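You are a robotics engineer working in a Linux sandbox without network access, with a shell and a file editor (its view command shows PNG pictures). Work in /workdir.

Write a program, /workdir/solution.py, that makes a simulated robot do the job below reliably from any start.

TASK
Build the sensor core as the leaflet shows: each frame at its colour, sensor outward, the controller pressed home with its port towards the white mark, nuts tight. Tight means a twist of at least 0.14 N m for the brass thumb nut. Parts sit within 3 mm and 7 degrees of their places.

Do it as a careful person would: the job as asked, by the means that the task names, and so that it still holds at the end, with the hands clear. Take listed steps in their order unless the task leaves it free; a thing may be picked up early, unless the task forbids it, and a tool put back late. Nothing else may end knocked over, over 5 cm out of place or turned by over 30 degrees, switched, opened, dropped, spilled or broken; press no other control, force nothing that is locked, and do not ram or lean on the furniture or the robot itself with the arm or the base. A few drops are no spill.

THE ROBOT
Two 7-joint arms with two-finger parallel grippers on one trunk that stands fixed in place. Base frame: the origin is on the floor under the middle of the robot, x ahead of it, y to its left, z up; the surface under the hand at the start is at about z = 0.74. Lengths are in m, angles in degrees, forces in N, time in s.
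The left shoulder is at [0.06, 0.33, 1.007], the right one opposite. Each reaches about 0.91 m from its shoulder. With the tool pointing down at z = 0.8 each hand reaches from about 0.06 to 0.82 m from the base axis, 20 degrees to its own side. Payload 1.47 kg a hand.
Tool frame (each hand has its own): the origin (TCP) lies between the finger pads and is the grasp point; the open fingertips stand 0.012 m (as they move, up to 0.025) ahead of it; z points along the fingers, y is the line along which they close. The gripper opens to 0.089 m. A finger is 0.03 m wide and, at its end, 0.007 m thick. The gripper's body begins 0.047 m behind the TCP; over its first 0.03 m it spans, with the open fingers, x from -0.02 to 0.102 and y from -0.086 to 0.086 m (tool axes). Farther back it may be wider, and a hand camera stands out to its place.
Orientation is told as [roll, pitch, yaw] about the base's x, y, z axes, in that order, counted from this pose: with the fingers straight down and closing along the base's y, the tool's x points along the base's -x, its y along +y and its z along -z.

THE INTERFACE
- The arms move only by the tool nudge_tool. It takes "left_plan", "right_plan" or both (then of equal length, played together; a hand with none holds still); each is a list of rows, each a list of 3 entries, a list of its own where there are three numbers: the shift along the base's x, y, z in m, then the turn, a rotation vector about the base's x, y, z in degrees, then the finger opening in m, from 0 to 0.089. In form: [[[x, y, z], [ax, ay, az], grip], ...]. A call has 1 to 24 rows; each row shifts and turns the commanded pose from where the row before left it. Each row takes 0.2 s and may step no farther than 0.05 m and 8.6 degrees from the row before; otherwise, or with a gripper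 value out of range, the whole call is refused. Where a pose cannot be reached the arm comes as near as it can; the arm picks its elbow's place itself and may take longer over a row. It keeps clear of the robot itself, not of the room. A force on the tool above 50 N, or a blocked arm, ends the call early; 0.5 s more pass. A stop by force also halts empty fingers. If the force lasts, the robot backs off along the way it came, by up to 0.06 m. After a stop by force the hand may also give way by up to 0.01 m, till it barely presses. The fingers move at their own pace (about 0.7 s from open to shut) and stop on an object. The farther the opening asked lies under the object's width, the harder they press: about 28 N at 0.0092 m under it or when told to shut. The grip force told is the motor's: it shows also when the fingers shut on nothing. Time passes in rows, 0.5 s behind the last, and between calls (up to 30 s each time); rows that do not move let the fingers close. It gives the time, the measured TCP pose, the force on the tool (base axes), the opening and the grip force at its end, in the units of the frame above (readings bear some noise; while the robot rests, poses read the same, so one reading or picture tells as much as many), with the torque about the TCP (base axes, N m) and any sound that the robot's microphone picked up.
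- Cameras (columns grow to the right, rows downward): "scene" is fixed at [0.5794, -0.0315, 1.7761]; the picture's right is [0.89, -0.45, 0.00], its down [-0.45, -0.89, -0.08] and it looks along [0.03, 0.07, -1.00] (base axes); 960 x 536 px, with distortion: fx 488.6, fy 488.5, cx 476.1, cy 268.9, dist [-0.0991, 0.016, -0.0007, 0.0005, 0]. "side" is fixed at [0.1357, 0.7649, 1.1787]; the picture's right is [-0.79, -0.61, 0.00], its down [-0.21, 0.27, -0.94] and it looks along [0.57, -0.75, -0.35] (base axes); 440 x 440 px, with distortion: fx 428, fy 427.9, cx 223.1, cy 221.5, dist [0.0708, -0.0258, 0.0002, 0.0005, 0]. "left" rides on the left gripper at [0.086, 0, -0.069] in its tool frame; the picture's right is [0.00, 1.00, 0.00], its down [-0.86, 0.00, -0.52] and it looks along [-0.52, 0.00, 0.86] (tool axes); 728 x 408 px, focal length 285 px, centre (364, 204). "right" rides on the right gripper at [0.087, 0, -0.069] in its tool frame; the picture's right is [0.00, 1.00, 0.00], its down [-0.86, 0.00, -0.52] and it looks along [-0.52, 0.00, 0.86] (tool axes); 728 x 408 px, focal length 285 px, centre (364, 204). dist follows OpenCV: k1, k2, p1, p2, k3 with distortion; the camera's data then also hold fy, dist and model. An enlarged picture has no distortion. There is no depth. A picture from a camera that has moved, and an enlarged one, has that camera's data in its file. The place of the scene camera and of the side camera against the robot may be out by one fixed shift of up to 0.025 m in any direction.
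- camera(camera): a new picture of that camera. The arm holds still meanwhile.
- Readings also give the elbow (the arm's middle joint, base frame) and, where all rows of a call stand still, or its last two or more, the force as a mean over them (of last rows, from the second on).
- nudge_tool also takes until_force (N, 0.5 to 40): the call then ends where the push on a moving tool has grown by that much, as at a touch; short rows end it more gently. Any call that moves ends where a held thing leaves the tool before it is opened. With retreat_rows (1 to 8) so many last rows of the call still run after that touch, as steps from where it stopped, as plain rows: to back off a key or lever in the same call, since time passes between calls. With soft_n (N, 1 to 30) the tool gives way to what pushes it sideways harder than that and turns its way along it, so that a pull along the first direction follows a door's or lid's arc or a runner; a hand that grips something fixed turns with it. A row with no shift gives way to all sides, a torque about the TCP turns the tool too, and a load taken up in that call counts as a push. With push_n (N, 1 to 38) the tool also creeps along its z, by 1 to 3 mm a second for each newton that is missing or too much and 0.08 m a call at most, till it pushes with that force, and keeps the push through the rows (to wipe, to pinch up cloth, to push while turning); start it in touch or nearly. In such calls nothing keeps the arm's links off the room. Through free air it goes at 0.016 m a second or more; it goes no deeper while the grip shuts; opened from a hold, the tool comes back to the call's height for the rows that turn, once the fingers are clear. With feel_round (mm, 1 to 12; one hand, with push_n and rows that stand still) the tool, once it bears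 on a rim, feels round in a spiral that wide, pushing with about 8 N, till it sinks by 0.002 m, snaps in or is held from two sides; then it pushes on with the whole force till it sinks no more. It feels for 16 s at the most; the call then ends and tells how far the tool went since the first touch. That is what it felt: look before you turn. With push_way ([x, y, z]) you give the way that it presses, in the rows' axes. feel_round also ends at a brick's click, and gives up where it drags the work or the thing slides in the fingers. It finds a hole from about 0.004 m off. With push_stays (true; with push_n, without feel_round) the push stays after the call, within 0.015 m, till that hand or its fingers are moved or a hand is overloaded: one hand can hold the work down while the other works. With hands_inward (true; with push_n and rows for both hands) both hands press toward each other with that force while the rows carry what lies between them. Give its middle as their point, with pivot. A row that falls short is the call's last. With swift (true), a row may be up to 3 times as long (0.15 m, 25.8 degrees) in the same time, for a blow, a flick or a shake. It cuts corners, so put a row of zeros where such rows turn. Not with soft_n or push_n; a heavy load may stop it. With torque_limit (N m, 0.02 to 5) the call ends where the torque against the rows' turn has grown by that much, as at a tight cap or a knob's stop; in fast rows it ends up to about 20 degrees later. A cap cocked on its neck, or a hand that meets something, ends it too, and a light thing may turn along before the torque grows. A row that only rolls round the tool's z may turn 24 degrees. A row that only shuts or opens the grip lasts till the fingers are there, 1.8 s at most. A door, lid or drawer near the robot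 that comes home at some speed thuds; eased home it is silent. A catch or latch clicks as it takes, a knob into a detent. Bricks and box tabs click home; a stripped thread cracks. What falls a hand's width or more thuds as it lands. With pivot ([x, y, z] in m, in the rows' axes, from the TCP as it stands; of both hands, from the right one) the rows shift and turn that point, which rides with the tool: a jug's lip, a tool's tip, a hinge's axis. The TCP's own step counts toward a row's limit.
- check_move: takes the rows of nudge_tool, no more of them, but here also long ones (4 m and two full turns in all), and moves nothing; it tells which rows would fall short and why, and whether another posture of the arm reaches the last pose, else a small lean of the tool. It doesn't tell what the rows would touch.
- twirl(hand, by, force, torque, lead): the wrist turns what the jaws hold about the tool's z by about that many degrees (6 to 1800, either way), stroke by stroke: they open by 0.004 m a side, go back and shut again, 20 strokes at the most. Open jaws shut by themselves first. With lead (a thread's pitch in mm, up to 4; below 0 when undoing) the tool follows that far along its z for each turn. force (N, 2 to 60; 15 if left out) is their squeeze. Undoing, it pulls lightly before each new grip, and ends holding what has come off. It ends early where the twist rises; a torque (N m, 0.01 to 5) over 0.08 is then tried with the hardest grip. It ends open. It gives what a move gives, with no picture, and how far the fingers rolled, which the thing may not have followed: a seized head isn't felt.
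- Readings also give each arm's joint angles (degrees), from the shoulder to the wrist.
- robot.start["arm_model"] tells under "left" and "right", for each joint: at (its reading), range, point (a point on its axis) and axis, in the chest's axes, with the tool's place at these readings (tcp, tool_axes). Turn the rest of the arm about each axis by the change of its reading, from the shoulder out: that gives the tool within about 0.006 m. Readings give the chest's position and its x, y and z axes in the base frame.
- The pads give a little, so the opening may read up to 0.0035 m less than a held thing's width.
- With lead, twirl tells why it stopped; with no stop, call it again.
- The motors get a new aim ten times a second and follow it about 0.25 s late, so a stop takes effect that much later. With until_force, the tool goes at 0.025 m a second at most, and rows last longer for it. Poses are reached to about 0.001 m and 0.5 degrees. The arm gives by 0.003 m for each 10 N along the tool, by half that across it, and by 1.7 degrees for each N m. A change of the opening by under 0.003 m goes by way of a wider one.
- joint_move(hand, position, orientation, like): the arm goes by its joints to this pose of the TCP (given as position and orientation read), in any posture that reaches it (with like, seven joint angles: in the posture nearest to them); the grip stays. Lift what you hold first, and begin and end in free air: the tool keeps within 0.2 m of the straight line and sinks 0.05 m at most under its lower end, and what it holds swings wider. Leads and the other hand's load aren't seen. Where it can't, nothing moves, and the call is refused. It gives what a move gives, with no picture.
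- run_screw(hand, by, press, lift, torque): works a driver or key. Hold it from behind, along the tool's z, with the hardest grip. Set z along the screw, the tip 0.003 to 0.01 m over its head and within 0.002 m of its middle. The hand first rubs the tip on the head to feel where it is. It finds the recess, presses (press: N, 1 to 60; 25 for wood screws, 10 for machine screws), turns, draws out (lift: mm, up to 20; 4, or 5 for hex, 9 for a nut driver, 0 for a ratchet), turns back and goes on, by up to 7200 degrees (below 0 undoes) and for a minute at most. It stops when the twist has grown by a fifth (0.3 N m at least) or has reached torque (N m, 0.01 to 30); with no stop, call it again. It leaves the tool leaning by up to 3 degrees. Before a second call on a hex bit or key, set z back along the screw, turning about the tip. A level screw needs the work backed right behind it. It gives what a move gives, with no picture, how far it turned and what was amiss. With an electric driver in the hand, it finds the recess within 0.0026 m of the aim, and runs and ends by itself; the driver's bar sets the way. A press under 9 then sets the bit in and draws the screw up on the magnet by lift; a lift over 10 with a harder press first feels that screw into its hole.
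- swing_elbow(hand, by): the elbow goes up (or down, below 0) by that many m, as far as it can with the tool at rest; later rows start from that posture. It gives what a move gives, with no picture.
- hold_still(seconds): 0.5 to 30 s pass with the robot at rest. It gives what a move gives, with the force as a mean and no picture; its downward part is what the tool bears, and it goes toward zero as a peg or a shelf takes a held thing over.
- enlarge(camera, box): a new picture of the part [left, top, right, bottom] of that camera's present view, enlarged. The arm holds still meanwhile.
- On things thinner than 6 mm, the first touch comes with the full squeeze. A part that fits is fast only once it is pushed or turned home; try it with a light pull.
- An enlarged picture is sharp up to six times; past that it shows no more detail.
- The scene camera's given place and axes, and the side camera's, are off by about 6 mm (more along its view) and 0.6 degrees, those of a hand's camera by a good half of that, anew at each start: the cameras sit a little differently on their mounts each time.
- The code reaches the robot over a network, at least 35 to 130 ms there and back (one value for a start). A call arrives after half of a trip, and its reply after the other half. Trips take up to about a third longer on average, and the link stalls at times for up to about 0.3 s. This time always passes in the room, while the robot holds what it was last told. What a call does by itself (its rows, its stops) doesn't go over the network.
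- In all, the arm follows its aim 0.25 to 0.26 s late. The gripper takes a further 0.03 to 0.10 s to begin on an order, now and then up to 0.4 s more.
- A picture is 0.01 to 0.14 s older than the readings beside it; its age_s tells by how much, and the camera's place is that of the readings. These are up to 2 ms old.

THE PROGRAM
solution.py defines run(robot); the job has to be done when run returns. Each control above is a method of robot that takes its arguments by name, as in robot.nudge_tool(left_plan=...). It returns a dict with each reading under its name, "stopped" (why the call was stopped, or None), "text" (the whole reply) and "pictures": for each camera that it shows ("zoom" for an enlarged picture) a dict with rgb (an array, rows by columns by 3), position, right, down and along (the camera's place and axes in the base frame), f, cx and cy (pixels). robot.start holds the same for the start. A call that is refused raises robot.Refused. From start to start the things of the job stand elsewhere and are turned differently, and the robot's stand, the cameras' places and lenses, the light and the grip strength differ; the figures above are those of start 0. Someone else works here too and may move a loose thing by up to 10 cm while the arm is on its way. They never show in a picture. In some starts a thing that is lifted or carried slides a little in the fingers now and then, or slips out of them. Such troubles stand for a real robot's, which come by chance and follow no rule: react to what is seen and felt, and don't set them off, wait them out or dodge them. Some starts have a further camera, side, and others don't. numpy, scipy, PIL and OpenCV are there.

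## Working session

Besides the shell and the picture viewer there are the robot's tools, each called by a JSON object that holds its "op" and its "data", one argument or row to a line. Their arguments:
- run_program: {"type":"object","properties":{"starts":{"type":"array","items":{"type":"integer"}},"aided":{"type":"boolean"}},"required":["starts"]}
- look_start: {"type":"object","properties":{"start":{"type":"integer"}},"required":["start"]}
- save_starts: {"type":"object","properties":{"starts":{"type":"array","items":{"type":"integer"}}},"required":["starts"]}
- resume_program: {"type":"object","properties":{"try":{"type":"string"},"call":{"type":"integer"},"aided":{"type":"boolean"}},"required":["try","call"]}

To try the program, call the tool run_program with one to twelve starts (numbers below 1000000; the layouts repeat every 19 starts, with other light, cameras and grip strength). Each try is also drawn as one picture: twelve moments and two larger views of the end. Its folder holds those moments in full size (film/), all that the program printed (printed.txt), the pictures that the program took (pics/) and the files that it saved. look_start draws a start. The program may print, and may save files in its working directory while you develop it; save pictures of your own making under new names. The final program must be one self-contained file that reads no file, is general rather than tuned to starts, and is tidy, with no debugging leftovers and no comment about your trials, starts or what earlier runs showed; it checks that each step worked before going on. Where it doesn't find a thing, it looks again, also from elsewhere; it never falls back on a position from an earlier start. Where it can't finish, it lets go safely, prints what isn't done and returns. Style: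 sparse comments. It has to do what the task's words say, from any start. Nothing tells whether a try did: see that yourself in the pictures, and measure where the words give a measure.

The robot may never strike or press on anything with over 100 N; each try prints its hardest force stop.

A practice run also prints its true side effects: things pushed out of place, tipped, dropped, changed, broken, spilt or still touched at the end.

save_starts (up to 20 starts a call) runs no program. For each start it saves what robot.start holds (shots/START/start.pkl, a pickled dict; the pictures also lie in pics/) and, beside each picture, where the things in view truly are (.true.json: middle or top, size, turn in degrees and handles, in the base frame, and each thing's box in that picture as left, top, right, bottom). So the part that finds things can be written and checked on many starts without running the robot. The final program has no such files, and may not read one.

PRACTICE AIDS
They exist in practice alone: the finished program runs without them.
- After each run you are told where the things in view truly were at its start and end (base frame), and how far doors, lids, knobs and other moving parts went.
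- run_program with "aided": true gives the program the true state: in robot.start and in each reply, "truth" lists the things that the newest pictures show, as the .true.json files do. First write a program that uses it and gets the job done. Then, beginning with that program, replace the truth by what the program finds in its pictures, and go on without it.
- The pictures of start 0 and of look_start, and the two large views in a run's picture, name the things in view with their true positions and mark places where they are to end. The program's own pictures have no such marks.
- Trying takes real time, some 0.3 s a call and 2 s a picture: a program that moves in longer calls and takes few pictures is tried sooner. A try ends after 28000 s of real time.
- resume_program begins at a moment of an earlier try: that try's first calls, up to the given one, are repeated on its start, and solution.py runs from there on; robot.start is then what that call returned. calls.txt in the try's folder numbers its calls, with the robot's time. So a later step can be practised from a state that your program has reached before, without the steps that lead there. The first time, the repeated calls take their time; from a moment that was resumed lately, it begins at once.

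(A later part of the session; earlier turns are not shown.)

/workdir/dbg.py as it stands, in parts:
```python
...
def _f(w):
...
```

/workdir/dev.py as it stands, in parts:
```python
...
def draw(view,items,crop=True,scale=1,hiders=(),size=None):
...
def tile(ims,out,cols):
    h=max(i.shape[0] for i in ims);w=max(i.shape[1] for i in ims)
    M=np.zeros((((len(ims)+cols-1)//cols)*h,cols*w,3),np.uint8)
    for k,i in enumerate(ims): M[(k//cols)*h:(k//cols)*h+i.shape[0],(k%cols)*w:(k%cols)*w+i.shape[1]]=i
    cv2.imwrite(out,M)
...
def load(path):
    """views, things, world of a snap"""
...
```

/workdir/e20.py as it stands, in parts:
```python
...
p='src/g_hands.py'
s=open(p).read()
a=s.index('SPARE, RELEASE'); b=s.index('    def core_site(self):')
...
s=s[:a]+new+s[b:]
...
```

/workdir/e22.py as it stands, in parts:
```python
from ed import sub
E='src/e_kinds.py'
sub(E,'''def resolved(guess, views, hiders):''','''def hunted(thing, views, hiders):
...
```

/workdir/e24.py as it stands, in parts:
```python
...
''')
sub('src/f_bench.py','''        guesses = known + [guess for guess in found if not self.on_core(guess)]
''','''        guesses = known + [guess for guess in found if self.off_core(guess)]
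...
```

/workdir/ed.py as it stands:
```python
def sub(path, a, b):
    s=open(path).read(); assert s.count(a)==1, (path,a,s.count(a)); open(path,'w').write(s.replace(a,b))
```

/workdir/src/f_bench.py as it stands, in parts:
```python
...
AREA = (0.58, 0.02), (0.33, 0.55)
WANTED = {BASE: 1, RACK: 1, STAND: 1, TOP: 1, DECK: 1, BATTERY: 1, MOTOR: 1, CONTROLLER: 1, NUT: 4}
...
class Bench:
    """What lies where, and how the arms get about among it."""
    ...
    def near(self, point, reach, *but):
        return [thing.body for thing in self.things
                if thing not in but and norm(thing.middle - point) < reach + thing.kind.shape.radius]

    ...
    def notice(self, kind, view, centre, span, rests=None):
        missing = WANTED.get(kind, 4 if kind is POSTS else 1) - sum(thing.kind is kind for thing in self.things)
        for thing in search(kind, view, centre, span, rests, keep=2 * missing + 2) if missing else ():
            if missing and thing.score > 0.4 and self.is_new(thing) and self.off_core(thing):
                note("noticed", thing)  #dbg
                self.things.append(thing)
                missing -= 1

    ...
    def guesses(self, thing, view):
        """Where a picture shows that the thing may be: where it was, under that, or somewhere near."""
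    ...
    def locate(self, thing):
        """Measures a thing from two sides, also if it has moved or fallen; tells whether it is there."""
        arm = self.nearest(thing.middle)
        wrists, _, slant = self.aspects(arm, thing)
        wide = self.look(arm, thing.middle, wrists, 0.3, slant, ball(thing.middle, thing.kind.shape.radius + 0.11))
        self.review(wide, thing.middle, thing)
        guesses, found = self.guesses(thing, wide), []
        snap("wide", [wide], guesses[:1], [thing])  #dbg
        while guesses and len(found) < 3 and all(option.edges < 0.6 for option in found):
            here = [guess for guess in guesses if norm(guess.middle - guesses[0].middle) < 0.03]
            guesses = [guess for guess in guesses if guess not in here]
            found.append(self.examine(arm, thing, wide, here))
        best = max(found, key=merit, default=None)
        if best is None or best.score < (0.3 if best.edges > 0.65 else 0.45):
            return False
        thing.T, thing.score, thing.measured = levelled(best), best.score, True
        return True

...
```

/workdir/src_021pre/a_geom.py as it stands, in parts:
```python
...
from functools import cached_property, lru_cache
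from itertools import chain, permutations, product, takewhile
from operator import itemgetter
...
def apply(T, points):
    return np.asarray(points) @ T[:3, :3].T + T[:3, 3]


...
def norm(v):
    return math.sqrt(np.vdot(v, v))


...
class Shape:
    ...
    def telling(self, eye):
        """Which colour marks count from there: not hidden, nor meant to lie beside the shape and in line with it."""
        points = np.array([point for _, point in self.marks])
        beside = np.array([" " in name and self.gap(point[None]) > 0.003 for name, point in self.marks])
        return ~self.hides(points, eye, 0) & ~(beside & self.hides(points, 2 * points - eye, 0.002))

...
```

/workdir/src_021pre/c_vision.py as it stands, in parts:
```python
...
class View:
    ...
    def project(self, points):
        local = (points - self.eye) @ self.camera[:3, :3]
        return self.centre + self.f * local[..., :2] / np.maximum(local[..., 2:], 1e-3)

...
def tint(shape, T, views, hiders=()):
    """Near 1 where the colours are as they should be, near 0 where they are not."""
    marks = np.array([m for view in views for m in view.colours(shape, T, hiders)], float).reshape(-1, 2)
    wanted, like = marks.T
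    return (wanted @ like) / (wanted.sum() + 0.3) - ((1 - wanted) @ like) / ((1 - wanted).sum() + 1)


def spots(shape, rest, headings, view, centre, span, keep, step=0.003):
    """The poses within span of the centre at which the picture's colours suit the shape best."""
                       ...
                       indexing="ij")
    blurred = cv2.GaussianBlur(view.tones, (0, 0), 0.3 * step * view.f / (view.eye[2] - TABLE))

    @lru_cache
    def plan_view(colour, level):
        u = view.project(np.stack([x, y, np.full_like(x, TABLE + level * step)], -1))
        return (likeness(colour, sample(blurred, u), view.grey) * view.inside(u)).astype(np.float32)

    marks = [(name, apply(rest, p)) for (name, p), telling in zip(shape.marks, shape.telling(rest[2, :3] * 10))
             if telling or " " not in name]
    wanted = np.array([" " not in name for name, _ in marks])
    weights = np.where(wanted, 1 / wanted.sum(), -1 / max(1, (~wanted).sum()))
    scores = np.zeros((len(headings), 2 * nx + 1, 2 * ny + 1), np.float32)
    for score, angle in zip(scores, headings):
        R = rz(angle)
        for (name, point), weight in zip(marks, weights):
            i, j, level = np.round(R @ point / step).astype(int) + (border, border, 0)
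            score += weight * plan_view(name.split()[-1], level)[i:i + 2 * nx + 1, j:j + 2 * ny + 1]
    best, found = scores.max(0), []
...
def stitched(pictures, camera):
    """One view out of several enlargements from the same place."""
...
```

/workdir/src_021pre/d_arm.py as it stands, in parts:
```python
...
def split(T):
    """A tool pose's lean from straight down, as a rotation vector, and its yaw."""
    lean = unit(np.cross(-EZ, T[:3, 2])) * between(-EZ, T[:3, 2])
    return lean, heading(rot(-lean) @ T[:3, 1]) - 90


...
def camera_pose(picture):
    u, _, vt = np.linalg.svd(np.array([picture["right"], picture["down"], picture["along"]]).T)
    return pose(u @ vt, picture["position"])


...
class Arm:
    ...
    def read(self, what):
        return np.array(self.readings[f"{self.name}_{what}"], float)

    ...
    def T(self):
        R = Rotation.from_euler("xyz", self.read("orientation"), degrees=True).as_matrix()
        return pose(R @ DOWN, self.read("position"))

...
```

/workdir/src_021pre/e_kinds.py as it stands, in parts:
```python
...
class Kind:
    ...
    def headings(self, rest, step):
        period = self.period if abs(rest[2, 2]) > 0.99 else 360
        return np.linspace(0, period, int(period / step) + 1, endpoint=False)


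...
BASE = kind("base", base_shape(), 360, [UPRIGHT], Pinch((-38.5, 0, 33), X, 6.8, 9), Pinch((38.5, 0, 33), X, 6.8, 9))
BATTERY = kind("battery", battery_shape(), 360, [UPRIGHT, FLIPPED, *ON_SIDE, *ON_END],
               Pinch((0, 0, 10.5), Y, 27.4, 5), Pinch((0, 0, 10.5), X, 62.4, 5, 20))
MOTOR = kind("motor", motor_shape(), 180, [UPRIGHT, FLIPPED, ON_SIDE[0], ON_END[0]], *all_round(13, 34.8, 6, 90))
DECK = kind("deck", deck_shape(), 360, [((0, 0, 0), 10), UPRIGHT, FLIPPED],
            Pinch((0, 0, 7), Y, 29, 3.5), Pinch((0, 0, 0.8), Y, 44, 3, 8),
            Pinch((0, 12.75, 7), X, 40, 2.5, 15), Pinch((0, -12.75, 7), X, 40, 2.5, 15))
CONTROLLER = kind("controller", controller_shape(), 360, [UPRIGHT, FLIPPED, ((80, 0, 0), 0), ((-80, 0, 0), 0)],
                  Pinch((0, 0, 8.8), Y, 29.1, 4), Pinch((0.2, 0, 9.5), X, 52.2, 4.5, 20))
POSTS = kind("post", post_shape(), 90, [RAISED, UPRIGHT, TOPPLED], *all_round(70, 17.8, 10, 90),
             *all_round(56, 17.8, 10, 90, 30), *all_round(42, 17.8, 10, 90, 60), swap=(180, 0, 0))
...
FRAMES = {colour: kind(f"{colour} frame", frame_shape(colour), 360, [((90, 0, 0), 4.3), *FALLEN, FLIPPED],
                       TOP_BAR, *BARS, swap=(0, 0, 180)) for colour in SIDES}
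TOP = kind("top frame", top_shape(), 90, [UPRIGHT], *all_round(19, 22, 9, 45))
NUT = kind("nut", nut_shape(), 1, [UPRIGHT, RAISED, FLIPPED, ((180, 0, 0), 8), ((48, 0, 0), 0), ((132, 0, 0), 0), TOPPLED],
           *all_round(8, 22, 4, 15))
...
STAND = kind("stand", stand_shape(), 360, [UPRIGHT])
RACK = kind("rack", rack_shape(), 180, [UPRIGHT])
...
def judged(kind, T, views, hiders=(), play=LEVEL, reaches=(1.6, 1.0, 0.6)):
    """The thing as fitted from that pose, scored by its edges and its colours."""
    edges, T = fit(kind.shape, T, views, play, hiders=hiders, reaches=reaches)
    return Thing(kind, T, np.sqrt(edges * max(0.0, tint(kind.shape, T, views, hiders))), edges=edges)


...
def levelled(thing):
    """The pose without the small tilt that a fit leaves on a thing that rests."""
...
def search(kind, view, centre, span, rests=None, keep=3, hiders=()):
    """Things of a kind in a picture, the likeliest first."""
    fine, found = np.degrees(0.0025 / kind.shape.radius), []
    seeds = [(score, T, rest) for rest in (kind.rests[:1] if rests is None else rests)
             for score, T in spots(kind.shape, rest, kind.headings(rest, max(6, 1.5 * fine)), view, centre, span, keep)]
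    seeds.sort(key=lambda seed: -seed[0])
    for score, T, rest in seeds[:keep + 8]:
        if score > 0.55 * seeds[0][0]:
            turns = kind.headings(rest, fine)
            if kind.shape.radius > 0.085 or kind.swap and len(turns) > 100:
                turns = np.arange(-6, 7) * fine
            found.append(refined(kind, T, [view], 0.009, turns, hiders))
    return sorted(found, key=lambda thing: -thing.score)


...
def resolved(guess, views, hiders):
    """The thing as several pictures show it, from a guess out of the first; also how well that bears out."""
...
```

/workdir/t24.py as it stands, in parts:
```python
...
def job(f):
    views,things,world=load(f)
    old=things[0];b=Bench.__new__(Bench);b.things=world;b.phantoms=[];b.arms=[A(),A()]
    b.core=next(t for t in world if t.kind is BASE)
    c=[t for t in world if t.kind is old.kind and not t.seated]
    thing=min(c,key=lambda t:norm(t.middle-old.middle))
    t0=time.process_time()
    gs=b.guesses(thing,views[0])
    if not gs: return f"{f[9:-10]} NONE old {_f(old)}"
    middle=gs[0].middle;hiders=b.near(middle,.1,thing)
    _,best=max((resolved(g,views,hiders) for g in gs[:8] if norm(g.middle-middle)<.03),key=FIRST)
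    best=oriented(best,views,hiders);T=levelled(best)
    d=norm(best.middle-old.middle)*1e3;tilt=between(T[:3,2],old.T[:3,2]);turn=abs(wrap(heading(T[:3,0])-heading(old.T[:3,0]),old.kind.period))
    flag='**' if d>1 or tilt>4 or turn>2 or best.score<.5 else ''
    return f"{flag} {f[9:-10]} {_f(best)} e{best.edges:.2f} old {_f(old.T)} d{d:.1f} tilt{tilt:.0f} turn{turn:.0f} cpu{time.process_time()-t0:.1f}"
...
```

```bash
cd /workdir && ls runs | tr '\n' ' ' | cut -c1-1500; ls t*.py; grep -l "overview" t*.py; sed -n 1,30p truth.py; head -30 runs/019_start10/log.txt | cut -c1-200
```

```text
002_start0 003_start0 004_start0 005_start3 006_start3 007_start3 008_start7 009_start7 010_start1 010_start2 010_start4 011_start3 011_start7 012_start3 012_start5 012_start7 012_start9 013_start7 014_start3 014_start5 014_start8 014_start9 015_start3 015_start8 015_start9 016_start8 017_start3 017_start8 017_start9 018_start0 018_start1 018_start12 018_start14 018_start15 018_start16 018_start2 018_start4 018_start6 018_start7 018_start8 018_start9 019_start0 019_start1 019_start10 019_start11 019_start13 019_start2 019_start3 019_start4 019_start5 019_start6 019_start7 019_start8 020_start0 020_start1 020_start10 020_start3 020_start4 020_start5 020_start6 020_start8 
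t1.py
t10.py
t11.py
t12.py
t13.py
t14.py
t15.py
t16.py
t17.py
t18.py
t19.py
t2.py
t20.py
t21.py
t22.py
t23.py
t24.py
t25.py
t26.py
t27.py
t28.py
t29.py
t3.py
t30.py
t31.py
t32.py
t33.py
t34.py
t35.py
t4.py
t5.py
t6.py
t7.py
t8.py
t9.py
truth.py
t12.py
import json,glob
def truth(s):
    out={}
    for f in sorted(glob.glob(f'/workdir/shots/{s}/pics/*.true.json')):
        d=json.load(open(f))
        for t in (d if isinstance(d,list) else d.get('things',d)):
            out[(t['name'],tuple(t['centre']))]=t
    return list(out.values())
if __name__=='__main__':
    ab={'core base':'B','yellow sensor frame':'Y','blue sensor frame':'Bl','orange battery pack':'bat','drive motor':'mot','green deck board':'dk','top frame':'top','brass thumb nut':'n','black corner post':'p'}
    for s in range(19):
        L=[];np_=0
        for t in truth(s):
            n=ab.get(t['name'])
            if n is None:
                if 'sensor frame' in t['name']: continue
                n=t['name']
            if n=='p':
                np_+=1
                if np_>1: continue
            c=t['centre'];L.append(f"{n}({c[0]*100:.0f},{c[1]*100:.0f}"+(f",z{c[2]*1000-740:.0f}" if n=='n' else '')+(f"|{t['yaw']:.0f}" if n not in('n','Bl','top') else '')+(f" T{t['tilt']}" if t['tilt']>3 else '')+")")
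        print(s,' '.join(L))
6 #9 noticed <base (578.8,80.5,740.0|176.2) s0.76>
6 #9 noticed <rack (470.1,337.8,740.0|9.1) s0.70>
6 #9 noticed <stand (558.8,-167.2,740.0|-9.1) s0.75>
6 #9 noticed <top frame (673.6,278.0,740.0|44.0) s0.72>
6 #9 noticed <deck (707.5,-119.8,750.0|-120.6) s0.86>
6 #9 noticed <battery (764.6,-250.1,740.0|146.8) s0.86>
6 #9 noticed <motor (452.2,123.4,740.0|-175.2) s0.71>
6 #9 noticed <controller (709.6,144.1,740.0|61.1) s0.75>
6 #9 noticed <nut (381.7,-180.8,740.0|-0.1) s0.91>
6 #9 noticed <nut (421.5,-98.6,740.0|0.0) s0.89>
6 #9 noticed <nut (530.6,-189.7,740.0|-1.0) s0.86>
6 #9   snap k002_survey
25 #12 core found <base (567.8,71.9,740.0|176.2) s0.76> [0.9]
43 #28 posture [10.5 -0.13 0.77 109.4 12.0 66.2 110.0] [18.9 0.00 -7.7 109.1 12.1 66.6 110.0]
44 #30 calibrated left (-3.6,-0.1,1.8|0.1 t0.1) (569.3,68.3,740.0|176.1) [0.85 0.75 0.81 0.84 0.79 0.80]
44 #30   snap k003_calib
57 #36 rack <rack (462.1,322.2,740.0|9.4) s0.82>
57 #36 frames [<blue frame (473.1,256.1,786.0|-170.7 t88.8) s0.60> <green frame (466.0,299.6,786.2|-170.6 t88.5) s0.60> <red frame (458.9,343.2,785.8|-170.5 t88.7) s0.60> <yellow frame (451.6,386.8,78
57 #36   snap k004_frames
57 #36 core to [0.0498 (550.0,30.0,740.0|176.1)]
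64 #40 before pick 0.861 [0.24 0.21 0.00]
64 #40   snap k005_pick
72 #43 at grasp [-0.00 -0.00 -0.00] [-0.11 -0.09 -0.11] [-0.20 0.30 -1.00]
73 #44 gripped 6.8 [-1.6 1.00 1.1]
74 #45 lifted 7.1 [0.30 -0.80 -7.7]
79 #47 stop left stopped in row 12 (left hand): the force on the tool changed by as much as was asked; the commanded pose now lies on the row's line, as far along as the tool got [0.40 0.70 -5.0]
79 #47 laid [-0.00 -0.00 -0.00] [-0.03 -0.50 0.01] [0.40 0.70 -5.0]
89 #54 core found <base (552.5,27.0,740.0|175.6) s0.76> [0.824]
115 #72 calibrated right (3.2,-4.3,2.5|-0.4 t0.2) (550.3,29.8,740.0|175.9) [0.87 0.82 0.87 0.88 0.87 0.86]
115 #72   snap k006_calib
```

```bash
cd /workdir && sed -i 's/best=oriented(best,views,hiders);T=levelled(best)/best=oriented(hunted(best,views,hiders) if best.edges<.5 else best,views,hiders);T=levelled(best)/' t24.py && (time python3 t24.py 018 > v/t24_018.txt 2>&1) 2> v/t24_time.txt; grep -c . v/t24_018.txt; grep '^\*\*\|NONE' v/t24_018.txt | cut -c1-200; cat v/t24_time.txt
```

```text
247
** start0/k045 <post (601.9,57.9,739.2|71.2 t0.3) s0.87> e0.76 old (598.4,57.9,748.3|76.3 t0.6) d9.9 tilt1 turn5 cpu6.2
start0/k102 NONE old <nut (447.6,92.7,747.6|97.9 t91.6) s0.00>
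** start1/k049 <post (507.8,-220.4,739.7|159.3 t0.2) s0.86> e0.82 old (507.5,-219.8,741.5|68.8 t0.3) d2.1 tilt0 turn1 cpu4.5
** start1/k054 <blue frame (479.9,95.3,786.1|26.5 t91.2) s0.38> e0.74 old (479.7,95.1,786.1|-155.8 t89.5) d1.6 tilt178 turn178 cpu0.9
** start1/k060 <green frame (461.8,134.9,786.4|25.0 t90.1) s0.66> e0.69 old (504.5,156.9,786.1|-154.1 t90.2) d48.1 tilt179 turn179 cpu6.3
start1/k063 NONE old <green frame (542.7,-43.6,786.0|-16.2 t89.1) s0.00>
** start1/k077 <yellow frame (425.6,215.5,786.3|25.1 t91.1) s0.69> e0.62 old (425.1,216.5,785.5|-153.2 t88.8) d2.9 tilt178 turn178 cpu0.6
** start1/k108 <nut (632.2,-73.6,731.2|17.2 t60.2) s0.56> e0.52 old (570.8,-125.9,743.8|-143.5 t47.9) d80.3 tilt107 turn0 cpu6.1
** start12/k098 <nut (574.1,70.9,795.1|-3.5 t14.3) s0.49> e0.45 old (589.1,73.9,749.5|-1.7 t0.8) d47.5 tilt14 turn0 cpu18.6
** start12/k101 <nut (563.4,173.1,810.1|-3.5 t27.8) s0.78> e0.63 old (593.4,164.9,749.5|-171.9 t86.0) d71.9 tilt113 turn0 cpu8.9
** start12/k103 <nut (609.2,70.4,751.0|-165.9 t89.8) s0.52> e0.37 old (532.9,49.6,748.5|-172.3 t89.6) d78.4 tilt6 turn0 cpu19.3
** start12/k105 <nut (520.5,45.7,775.6|175.6 t82.6) s0.69> e0.52 old (533.0,48.6,750.6|-172.8 t90.9) d28.4 tilt14 turn0 cpu3.4
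** start12/k107 <nut (533.1,46.8,750.4|-172.9 t89.2) s0.68> e0.51 old (532.8,49.1,750.3|-173.2 t87.5) d2.3 tilt3 turn0 cpu2.7
** start12/k109 <nut (532.4,49.1,751.3|-172.0 t86.3) s0.70> e0.55 old (532.9,49.2,750.2|-172.5 t87.4) d1.3 tilt3 turn0 cpu2.4
** start16/k012 <motor (491.9,-388.3,797.1|95.6 t179.6) s0.49> e0.49 old (497.1,-389.5,739.3|-157.2 t1.7) d30.7 tilt178 turn73 cpu12.5
** start16/k056 <green frame (504.5,136.8,786.1|31.1 t91.3) s0.59> e0.81 old (504.5,136.8,786.1|-148.9 t88.7) d1.7 tilt180 turn180 cpu0.8
** start16/k061 <red frame (488.6,178.7,786.4|31.0 t91.6) s0.54> e0.56 old (490.3,180.6,784.7|31.2 t89.5) d3.0 tilt2 turn0 cpu6.6
start16/k066 NONE old <red frame (470.9,-123.0,783.7|133.9 t89.9) s0.00>
** start16/k069 <red frame (481.7,174.3,785.9|31.0 t91.3) s0.63> e0.82 old (480.0,173.2,785.9|30.7 t91.2) d2.1 tilt0 turn0 cpu0.7
** start16/k074 <yellow frame (465.4,216.6,786.7|31.0 t92.4) s0.44> e0.51 old (457.9,213.2,785.1|-149.1 t89.2) d8.7 tilt178 turn180 cpu0.7
** start2/k087 <nut (512.0,-175.5,752.9|2.0 t179.3) s0.84> e0.72 old (512.3,-175.0,737.7|0.5 t3.6) d3.0 tilt176 turn0 cpu3.1
** start2/k091 <nut (460.2,98.3,847.4|-64.6 t176.2) s0.74> e0.70 old (460.2,97.2,832.3|-66.7 t4.2) d3.0 tilt176 turn0 cpu3.0
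** start2/k094 <nut (457.2,93.3,847.6|-66.3 t176.7) s0.71> e0.71 old (457.2,92.3,832.6|-66.2 t3.1) d2.8 tilt177 turn0 cpu2.9
** start2/k103 <nut (376.2,138.8,752.5|-0.1 t177.1) s0.59> e0.72 old (375.8,137.7,737.6|-0.4 t4.6) d2.8 tilt175 turn0 cpu3.5
** start2/k108 <nut (420.4,-40.3,752.9|0.5 t179.7) s0.85> e0.74 old (420.4,-39.6,737.8|64.7 t4.2) d2.9 tilt176 turn0 cpu4.4
** start2/k113 <nut (419.2,-40.2,752.3|2.3 t179.1) s0.84> e0.72 old (419.5,-39.5,737.5|-130.1 t4.6) d2.7 tilt175 turn0 cpu3.9
** start2/k117 <nut (419.5,-39.7,753.2|0.3 t179.6) s0.84> e0.73 old (419.6,-38.9,738.2|38.2 t4.5) d2.8 tilt176 turn0 cpu3.5
** start2/k122 <nut (495.6,7.1,846.9|-64.8 t176.5) s0.69> e0.71 old (495.2,6.1,832.0|-64.6 t3.5) d2.7 tilt177 turn0 cpu3.6
** start4/k063 <yellow frame (586.9,353.5,786.1|-28.2 t91.5) s0.50> e0.72 old (587.1,353.7,784.6|-28.2 t88.9) d1.5 tilt3 turn0 cpu0.6
start4/k081 NONE old <nut (432.4,-126.8,740.6|0.0 t2.3) s0.00>
** start6/k058 <green frame (484.5,179.4,786.0|34.8 t91.0) s0.42> e0.80 old (484.5,179.4,786.0|-145.2 t88.9) d1.7 tilt179 turn180 cpu0.8
** start6/k064 <red frame (459.4,215.3,786.3|35.2 t91.6) s0.72> e0.76 old (460.6,216.7,786.6|34.6 t89.4) d1.9 tilt2 turn1 cpu0.7
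** start8/k097 <yellow frame (453.9,381.0,786.3|-26.4 t90.2) s0.55> e0.74 old (454.6,382.4,784.5|153.8 t90.5) d3.8 tilt180 turn180 cpu0.6
** start8/k116 <nut (537.0,-136.1,748.6|-0.1 t4.6) s0.85> e0.77 old (511.2,-266.8,741.1|0.0 t1.9) d133.0 tilt5 turn0 cpu2.3
** start9/k094 <nut (458.3,78.9,831.3|44.4 t4.2) s0.84> e0.73 old (480.1,93.7,748.9|-0.6 t2.1) d86.6 tilt3 turn0 cpu5.3
** start9/k097 <nut (477.8,88.2,796.2|-3.1 t14.1) s0.77> e0.64 old (500.8,104.3,740.4|-0.1 t2.5) d62.6 tilt12 turn0 cpu5.3

real	4m9.307s
user	8m1.711s
sys	0m4.681s
```

```bash
cd /workdir && grep -n "motor" runs/018_start16/log.txt | head -8 | cut -c1-250; grep motor v/t24_018.txt | cut -c1-150; cat > t36.py <<'EOF'
from dev import *
from dev import _f
class A: load=None
f='runs/018_start16/k012_close.pkl'
views,things,world=load(f)
old=things[0];b=Bench.__new__(Bench);b.things=world;b.phantoms=[];b.arms=[A(),A()]
b.core=next(t for t in world if t.kind is BASE)
thing=min([t for t in world if t.kind is old.kind and not t.seated],key=lambda t:norm(t.middle-old.middle))
gs=b.guesses(thing,views[0]);print(_f(thing),_f(gs),[g.edges for g in gs])
hiders=b.near(thing.middle,.1,thing)
for g in gs[:8]:
    m,r=resolved(g,views,hiders);print(m,_f(r),r.edges)
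o=judged(MOTOR,old.T,views,hiders);print(_f(o),o.edges,[tint(MOTOR.shape,o.T,[v],hiders) for v in views])
ims=[draw(v,[o.body],size=(400,300)) for v in views]+[draw(views[0],[gs[0].body],size=(400,300))]
tile(ims,'v/a.jpg',3)
EOF
python3 t36.py
```

```text
7:4 #8 noticed <motor (496.2,-268.7,740.0|127.5) s0.40>
51:153 #102 [real 218 cpu 22] ==== step motor
53:168 #109 located <motor (497.1,-389.5,739.3|-157.2 t1.7) s0.19> from [<motor (494.6,-387.0,740.0|-156.8) s0.57>] was <motor (485.7,-265.1,740.0|127.5) s0.40>
55:198 #133 noticed <motor (678.0,-162.1,740.0|140.6) s0.74>
57:207 #139 located <motor (678.1,-162.8,739.3|141.8 t0.7) s0.57> from [<motor (677.9,-162.3,740.0|141.6) s0.58>] was <motor (678.0,-162.1,740.0|140.6) s0.74>
 start0/k013 <motor (766.0,434.7,739.8|158.3 t0.8) s0.62> e0.67 old (766.0,434.7,739.8|158.4 t0.8) d0.0 tilt1 turn0 cpu0.5
 start1/k015 <motor (618.4,12.8,739.3|0.5 t1.0) s0.71> e0.68 old (618.4,12.8,739.3|0.5 t1.0) d0.0 tilt1 turn0 cpu0.6
 start12/k013 <motor (707.1,-136.3,739.7|116.4 t0.4) s0.73> e0.80 old (707.1,-136.2,739.7|116.4 t0.4) d0.0 tilt0 turn0 cpu0.4
 start14/k013 <motor (753.3,310.2,739.9|-15.1 t1.0) s0.65> e0.69 old (753.3,310.3,739.9|-15.0 t1.1) d0.0 tilt1 turn0 cpu0.5
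 start15/k013 <motor (657.6,198.4,740.2|-117.3 t0.9) s0.70> e0.77 old (657.6,198.4,740.2|-117.3 t1.0) d0.0 tilt1 turn0 cpu0.5
** start16/k012 <motor (491.9,-388.3,797.1|95.6 t179.6) s0.49> e0.49 old (497.1,-389.5,739.3|-157.2 t1.7) d30.7 tilt178 turn73 cpu12.5
 start16/k015 <motor (678.2,-162.8,739.3|141.8 t0.8) s0.61> e0.76 old (678.1,-162.8,739.3|141.8 t0.7) d0.0 tilt1 turn0 cpu0.4
 start2/k013 <motor (707.5,-84.4,739.4|8.9 t0.7) s0.58> e0.66 old (707.5,-84.4,739.4|8.9 t0.6) d0.0 tilt1 turn0 cpu7.3
 start4/k012 <motor (694.6,213.3,739.7|-3.5 t0.9) s0.65> e0.74 old (694.5,213.3,739.7|-3.4 t1.0) d0.0 tilt1 turn0 cpu0.6
 start6/k013 <motor (654.8,272.9,739.4|160.7 t0.7) s0.73> e0.76 old (654.8,272.9,739.4|160.7 t0.7) d0.0 tilt1 turn0 cpu0.4
 start7/k013 <motor (756.3,-171.0,739.9|82.8 t0.4) s0.60> e0.71 old (756.3,-171.0,740.0|82.9 t0.4) d0.0 tilt0 turn0 cpu0.5
 start8/k017 <motor (554.2,510.6,739.9|-77.6 t1.1) s0.67> e0.73 old (554.2,510.6,739.8|-77.6 t1.1) d0.0 tilt1 turn0 cpu0.5
 start9/k018 <motor (578.2,472.1,739.7|87.5 t1.5) s0.72> e0.78 old (578.2,472.1,739.7|87.5 t1.5) d0.0 tilt1 turn0 cpu0.5
<motor (485.7,-265.1,740.0|127.5) s0.60> [<motor (493.6,-389.8,740.0|-167.4) s0.63> <motor (494.7,-396.8,767.6|90.1 t180.0) s0.62> <motor (500.5,-249.8,757.4|-144.4 t90.0) s0.44> <motor (502.8,-251.4,757.4|-61.2 t90.0) s0.43>] [np.float64(0.452685380091194), np.float64(0.4593278263514929), np.float64(0.32508685567482487), np.float64(0.29980398998031094)]
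0.053372909649205734 <motor (496.5,-392.2,738.9|-162.2 t2.2) s0.21> 0.1409912680716378
0.22415410312263223 <motor (491.8,-388.2,785.8|86.7 t179.9) s0.45> 0.4401128327062589
0.0008565824799853149 <motor (504.3,-252.4,757.2|-124.4 t89.1) s0.00> 0.19414004390752485
0.04757050845062602 <motor (505.6,-256.5,752.7|-57.3 t98.5) s0.24> 0.19546237683679604
<motor (497.1,-389.7,739.3|-156.9 t1.7) s0.20> 0.12913705630178446 [np.float64(0.7692307692307692), np.float64(0.21825518883684628)]
```

```bash
cd /workdir && cat > e25.py <<'EOF'
from ed import sub
sub('src/f_bench.py','''        if best is None or best.score < (0.3 if best.edges > 0.65 else 0.45):
            return False
        thing.T, thing.score, thing.measured = levelled(best), best.score, True
''','''        if best is None or best.score < (0.3 if best.edges > 0.65 else 0.45) or max(thing.score, best.edges) < 0.58:
            return False
        thing.T, thing.score, thing.measured = levelled(best), max(best.score, 0.6), True
''')
EOF
python3 e25.py; cat > t37.py <<'EOF'
from dev import *
from dev import _f
import dev,sys,multiprocessing as mp,re
dev.note=lambda *a:None
def job(d):
    tiles=pickle.load(open(d+'/k001_overview.pkl','rb'))['tiles']
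    view=stitched(tiles,camera_pose(tiles[0]))
    b=Bench.__new__(Bench);b.things=[];b.phantoms=[];b.core=None
    for kind in WANTED: b.notice(kind,view,*AREA)
    old=[(m[1],float(m[2]),float(m[3]),float(m[4])) for m in re.finditer(r'noticed <([a-z ]+) \(([-\d.]+),([-\d.]+),.*s([\d.]+)>',open(d+'/log.txt').read().split('survey')[0])]
    out=[]
    for t in b.things:
        c=[o for o in old if o[0]==t.kind.name and np.hypot(o[1]-t.T[0,3]*1e3,o[2]-t.T[1,3]*1e3)<6]
        if not c: out.append('NEW'+_f(t))
        else:
            old.remove(c[0])
            if t.score<.6: out.append(f'low {t.kind.name} {t.score:.2f}/{c[0][3]}')
    return d[5:]+' '+' '.join(out)+(' GONE'+str(old) if old else '')+f' n{len(b.things)}'
ds=sorted(d for r in sys.argv[1:] for d in glob.glob(f'runs/{r}_start*'))
with mp.Pool(2) as p:
    for r in p.imap(job,ds): print(r,flush=True)
EOF
time python3 t37.py 018 019
```

```text
018_start0 NEW<rack (588.4,320.4,740.0|11.1) s0.56> low nut 0.42/0.42 GONE[('rack', 588.4, 313.7, 0.63)] n12
018_start1  n11
018_start12  n10
018_start14  n12
018_start15  n10
018_start16 NEW<motor (691.7,-165.6,740.0|142.5) s0.65> GONE[('motor', 496.2, -268.7, 0.4), ('controller', 707.6, -81.4, 0.68)] n11
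018_start2  n12
018_start4  n12
018_start6  n12
018_start7  n12
018_start8  n12
018_start9  n12
019_start0 low rack 0.56/0.56 low nut 0.42/0.42 n12
019_start1  n11
019_start10  n11
019_start11  n12
019_start13  n12
019_start2  n12
019_start3 low rack 0.57/0.57 n11
019_start4  n12
019_start5  n11
019_start6  n12
019_start7  n12
019_start8  n12
real	2m51.696s
user	5m28.210s
sys	0m4.301s
```

```bash
cd /workdir && grep -n "controller" runs/018_start16/log.txt | head -5 | cut -c1-220; cat > t38.py <<'EOF'
from dev import *
from dev import _f
import dev
d='runs/018_start16'
tiles=pickle.load(open(d+'/k001_overview.pkl','rb'))['tiles']
view=stitched(tiles,camera_pose(tiles[0]))
for k in (CONTROLLER,MOTOR):
    r=search(k,view,*AREA,None,keep=4)
    print([(_f(t),round(t.edges,2)) for t in r])
    print([(round(float(s),2),_f(T)) for s,T in spots(k.shape,k.rests[0],k.headings(k.rests[0],6),view,*AREA,10)])
EOF
python3 t38.py
```

```text
8:4 #8 noticed <controller (707.6,-81.4,740.0|-11.2) s0.68>
110:320 #217 [real 434 cpu 36] ==== step controller
112:337 #224 located <controller (695.1,-79.7,739.9|-11.9 t1.0) s0.83> from [<controller (695.1,-79.8,740.0|-11.9) s0.78>] was <controller (694.8,-79.7,740.0|-11.7) s0.68>
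[('<controller (489.2,-423.7,740.0|-131.5) s0.38>', np.float64(0.24)), ('<controller (486.6,-374.1,740.0|-134.8) s0.32>', np.float64(0.2)), ('<controller (486.2,-374.3,740.0|-137.1) s0.32>', np.float64(0.2)), ('<controller (712.2,261.2,740.0|-126.8) s0.29>', np.float64(0.23))]
[(0.72, '(502.1,-373.2,740.0|112.1)'), (0.71, '(480.9,-417.8,740.0|-64.9)'), (0.7, '(474.8,-436.1,740.0|17.7)'), (0.7, '(474.8,-376.0,740.0|5.9)'), (0.69, '(499.1,-325.2,740.0|112.1)'), (0.68, '(709.0,254.2,740.0|-100.3)'), (0.68, '(832.1,-243.8,740.0|-112.1)'), (0.67, '(687.8,245.0,740.0|0.0)'), (0.67, '(490.1,-283.2,740.0|106.2)'), (0.67, '(499.1,-427.2,740.0|112.1)')]
[('<motor (691.7,-165.6,740.0|142.5) s0.65>', np.float64(0.8)), ('<motor (704.2,240.1,740.0|-143.4) s0.43>', np.float64(0.28)), ('<motor (825.5,-84.9,740.0|-116.5) s0.39>', np.float64(0.35)), ('<motor (489.7,-312.5,740.0|167.2) s0.28>', np.float64(0.23))]
[(0.67, '(706.0,242.0,740.0|104.5)'), (0.67, '(829.0,-79.0,740.0|81.3)'), (0.6, '(691.0,-166.0,740.0|46.5)'), (0.58, '(487.0,-313.0,740.0|116.1)'), (0.58, '(829.0,-265.0,740.0|40.6)'), (0.57, '(493.0,-271.0,740.0|133.5)'), (0.56, '(829.0,-229.0,740.0|116.1)'), (0.54, '(877.0,-187.0,740.0|34.8)'), (0.54, '(829.0,-97.0,740.0|92.9)'), (0.53, '(487.0,-367.0,740.0|116.1)')]
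```

```bash
cd /workdir && cat > e26.py <<'EOF'
from ed import sub
sub('src/c_vision.py','''    marks = [(name, apply(rest, p)) for (name, p), telling in zip(shape.marks, shape.telling(rest[2, :3] * 10))
             if telling or " " not in name]
''','''    marks = [(name, apply(rest, p)) for name, p in compress(shape.marks, shape.telling(rest[2, :3] * 10))]
''')
EOF
python3 e26.py; sed -n 1,22p src/a_geom.py; sed -i 's/from itertools import chain, /from itertools import chain, compress, /' src/a_geom.py; python3 - <<'EOF'
from dev import *
for k in [BASE,BATTERY,MOTOR,DECK,CONTROLLER,POSTS,TOP,NUT,STAND,RACK,FRAMES['red']]:
    out=[]
    for r in k.rests:
        t=k.shape.telling(r[2,:3]*10);w=np.array([' ' not in n for n,_ in k.shape.marks])
        out.append(f"{(t&w).sum()}/{(t&~w).sum()}")
    print(k.name,w.sum(),(~w).sum(),out)
EOF
python3 t38.py
```

```text
"""Builds the sensor core: finds each part by its edges, picks it up and seats it."""
import math
import re
from dataclasses import dataclass
from functools import cached_property, lru_cache
from itertools import chain, permutations, product, takewhile
from operator import itemgetter

import cv2
import numpy as np
from scipy.spatial.transform import Rotation

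MM = 1e-3
TABLE = 0.74
EX, EY, EZ = np.eye(3)
DOWN = np.diag([-1.0, 1.0, -1.0])
FIRST = itemgetter(0)


class Trouble(Exception):
    """A move did not work; it is worth another try."""

base 12 0 ['12/0']
battery 29 14 ['21/10', '16/6', '25/10', '25/10', '27/12', '26/12']
motor 24 14 ['16/12', '12/8', '19/12', '17/12']
deck 18 10 ['10/10', '10/10', '8/6']
controller 18 10 ['10/10', '8/6', '10/6', '10/6']
post 16 8 ['16/8', '16/8', '12/7']
top frame 12 8 ['12/8']
nut 16 8 ['8/8', '8/8', '8/8', '8/8', '8/7', '7/7', '16/4']
stand 23 8 ['23/8']
rack 18 8 ['18/8']
red frame 20 4 ['20/4', '8/4', '8/4', '8/4', '8/4', '8/4', '8/4', '8/4', '8/4', '8/4', '8/4', '8/4', '8/4', '12/0']
[('<controller (707.6,-81.4,740.0|-11.2) s0.68>', np.float64(0.65)), ('<controller (489.2,-423.7,740.0|-131.5) s0.38>', np.float64(0.24)), ('<controller (489.1,-322.3,740.0|-136.5) s0.34>', np.float64(0.21)), ('<controller (490.9,-272.8,740.0|-153.7) s0.29>', np.float64(0.21))]
[(0.9, '(496.1,-379.2,740.0|112.1)'), (0.89, '(490.1,-283.2,740.0|106.2)'), (0.89, '(708.8,-78.9,740.0|-11.8)'), (0.88, '(480.9,-417.8,740.0|-64.9)'), (0.87, '(499.1,-325.2,740.0|112.1)'), (0.85, '(483.9,-360.8,740.0|-76.7)'), (0.81, '(483.9,-306.8,740.0|-76.7)'), (0.8, '(468.8,-436.0,740.0|5.9)'), (0.8, '(471.8,-277.0,740.0|5.9)'), (0.8, '(493.2,-436.0,740.0|171.1)')]
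[('<motor (691.7,-165.6,740.0|142.5) s0.65>', np.float64(0.8)), ('<motor (704.2,240.1,740.0|-143.4) s0.43>', np.float64(0.28)), ('<motor (825.5,-84.9,740.0|-116.5) s0.39>', np.float64(0.35)), ('<motor (489.7,-312.5,740.0|167.2) s0.28>', np.float64(0.23))]
[(0.7, '(706.0,242.0,740.0|121.9)'), (0.66, '(829.0,-79.0,740.0|81.3)'), (0.65, '(487.0,-313.0,740.0|116.1)'), (0.64, '(829.0,-229.0,740.0|116.1)'), (0.63, '(691.0,-166.0,740.0|46.5)'), (0.62, '(829.0,-265.0,740.0|40.6)'), (0.61, '(487.0,-262.0,740.0|116.1)'), (0.6, '(700.0,-79.0,740.0|34.8)'), (0.6, '(487.0,-367.0,740.0|116.1)'), (0.57, '(820.0,-100.0,740.0|23.2)')]
```

```bash
cd /workdir && sed -i 's/from itertools import chain, permutations/from itertools import chain, compress, permutations/' src/a_geom.py && sed -i 's/keep=2 \* missing + 2) if missing/keep=2 * missing + (6 if kind.shape.radius < 0.085 else 2)) if missing/' src/f_bench.py && grep -n "keep=2 \* missing" src/f_bench.py && time python3 t37.py 018 019 020
```

```text
167:        for thing in search(kind, view, centre, span, rests, keep=2 * missing + (6 if kind.shape.radius < 0.085 else 2)) if missing else ():
018_start0 NEW<rack (588.4,320.4,740.0|11.1) s0.56> low nut 0.42/0.42 GONE[('rack', 588.4, 313.7, 0.63)] n12
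018_start1  n11
018_start12 NEW<nut (469.5,371.7,740.0|0.1) s0.43> n11
018_start14  GONE[('nut', 446.3, -87.9, 0.8), ('nut', 475.2, -31.2, 0.77)] n10
018_start15  n10
018_start16 NEW<motor (691.7,-165.6,740.0|142.5) s0.65> GONE[('motor', 496.2, -268.7, 0.4)] n12
018_start2  n12
018_start4  n12
018_start6  n12
018_start7  n12
018_start8  n12
018_start9  n12
019_start0 low rack 0.56/0.56 low nut 0.42/0.42 n12
019_start1  n11
019_start10 NEW<nut (421.2,-38.6,740.0|0.0) s0.53> n12
019_start11  n12
019_start13  n12
019_start2  n12
019_start3 low rack 0.57/0.57 n11
019_start4  n12
019_start5  n11
019_start6  n12
019_start7  n12
019_start8  n12
020_start0 low rack 0.56/0.56 low nut 0.42/0.42 n12
020_start1  n11
020_start10 NEW<nut (421.2,-38.6,740.0|0.0) s0.53> n12
020_start3 low rack 0.57/0.57 n11
020_start4  n12
020_start5  n11
020_start6  n12
020_start8  n12
real	5m23.851s
user	10m6.628s
sys	0m5.404s
```

```bash
cd /workdir && grep -n "noticed <nut" runs/018_start14/log.txt | head -5 | cut -c1-220; cat > t38.py <<'EOF'
from dev import *
from dev import _f
import dev
d='runs/018_start14'
tiles=pickle.load(open(d+'/k001_overview.pkl','rb'))['tiles']
view=stitched(tiles,camera_pose(tiles[0]))
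for k in (NUT,):
    r=search(k,view,*AREA,None,keep=14)
    print([(_f(t),round(float(t.edges),2)) for t in r[:8]])
    print([(round(float(s),2),_f(T)) for s,T in spots(k.shape,k.rests[0],k.headings(k.rests[0],6),view,*AREA,14)])
u=view.project(np.array([.46,-.06,.75])).astype(int)
im=view.rgb[u[1]-130:u[1]+130,u[0]-160:u[0]+160,::-1]
cv2.imwrite('v/a.jpg',cv2.resize(im,None,fx=1.5,fy=1.5))
EOF
python3 t38.py
```

```text
9:5 #8 noticed <nut (466.9,-322.7,740.0|-0.2) s0.91>
10:5 #8 noticed <nut (609.7,-163.1,740.0|-0.8) s0.90>
11:5 #8 noticed <nut (446.3,-87.9,740.0|-0.0) s0.80>
12:5 #8 noticed <nut (475.2,-31.2,740.0|0.0) s0.77>
[('<nut (466.9,-322.7,740.0|-0.2) s0.91>', 0.85), ('<nut (609.7,-163.1,740.0|-0.8) s0.90>', 0.84), ('<nut (706.4,348.5,740.0|0.1) s0.44>', 0.33), ('<nut (532.5,194.0,740.0|0.0) s0.36>', 0.2), ('<nut (548.4,181.2,740.0|-0.0) s0.31>', 0.16), ('<nut (624.8,424.2,740.0|-0.0) s0.28>', 0.21), ('<nut (520.0,106.8,740.0|0.0) s0.24>', 0.22), ('<nut (546.8,139.2,740.0|0.0) s0.23>', 0.2)]
[(1.0, '(610.0,-163.0,740.0|0.0)'), (1.0, '(466.0,-322.0,740.0|0.0)'), (0.78, '(553.0,176.0,740.0|0.0)'), (0.73, '(499.0,152.0,740.0|0.0)'), (0.64, '(517.0,113.0,740.0|0.0)'), (0.63, '(541.0,143.0,740.0|0.0)'), (0.58, '(709.0,350.0,740.0|0.0)'), (0.58, '(535.0,191.0,740.0|0.0)'), (0.56, '(634.0,425.0,740.0|0.0)'), (0.56, '(463.0,128.0,740.0|0.0)'), (0.55, '(445.0,-91.0,740.0|0.0)'), (0.55, '(568.0,-73.0,740.0|0.0)'), (0.53, '(475.0,-31.0,740.0|0.0)'), (0.53, '(499.0,188.0,740.0|0.0)')]
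```

View /workdir/v/a.jpg

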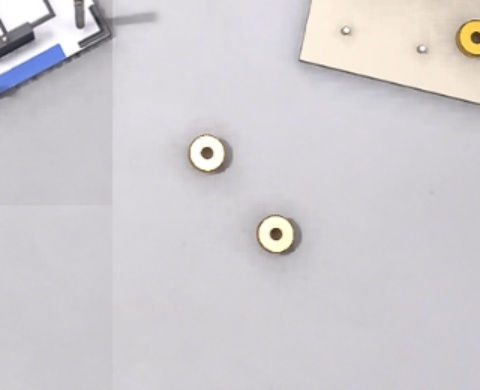

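```bash
cd /workdir && cat > e27.py <<'EOF'
from ed import sub
sub('src/e_kinds.py','if score > 0.55 * seeds[0][0]:','if score > 0.4 * seeds[0][0]:')
sub('src/f_bench.py','''        for thing in search(kind, view, centre, span, rests, keep=2 * missing + (6 if kind.shape.radius < 0.085 else 2)) if missing else ():
''','''        keep = 2 * missing + (8 if kind.shape.radius < 0.085 else 2)
        for thing in search(kind, view, centre, span, rests, keep) if missing else ():
''')
EOF
python3 e27.py && python3 t38.py | head -1 | cut -c1-400 && ./mk && python3 -m pyflakes solution.py | head; python3 -c "import solution"; python3 fake.py 0 5 | tail -4 | cut -c1-200; cp -r src src_021
```

```text
[('<nut (466.9,-322.7,740.0|-0.2) s0.91>', 0.85), ('<nut (609.7,-163.1,740.0|-0.8) s0.90>', 0.84), ('<nut (446.3,-87.9,740.0|-0.0) s0.80>', 0.78), ('<nut (475.2,-31.2,740.0|0.0) s0.77>', 0.73), ('<nut (706.4,348.5,740.0|0.1) s0.44>', 0.33), ('<nut (532.5,194.0,740.0|0.0) s0.36>', 0.2), ('<nut (548.4,181.2,740.0|-0.0) s0.31>', 0.16), ('<nut (567.4,-74.4,740.0|0.0) s0.30>', 0.16)]
0 t=1909 calls=426 swings=155 room=2 j7=160 sag=4 near=0.18 cpu=54 bas:l*(0,0) bat:l mot:l20 dec:r20 con:l48*(28,0) con:l pos:r pos:r pos:r pos:r blu:l gre:l red:l yel:l top:l5 nut:l nut:r nut:r15*(10
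5 t=1771 calls=365 swings=135 room=3 j7=160 sag=0 near=0.16 cpu=32 bas:l*(0,0) bat:l28 mot:l dec:r con:l pos:l pos:r pos:r pos:r blu:l gre:l red:l yel:l top:l nut:l nut:l nut:r nut:r
python3.13: No module named pyflakes
```

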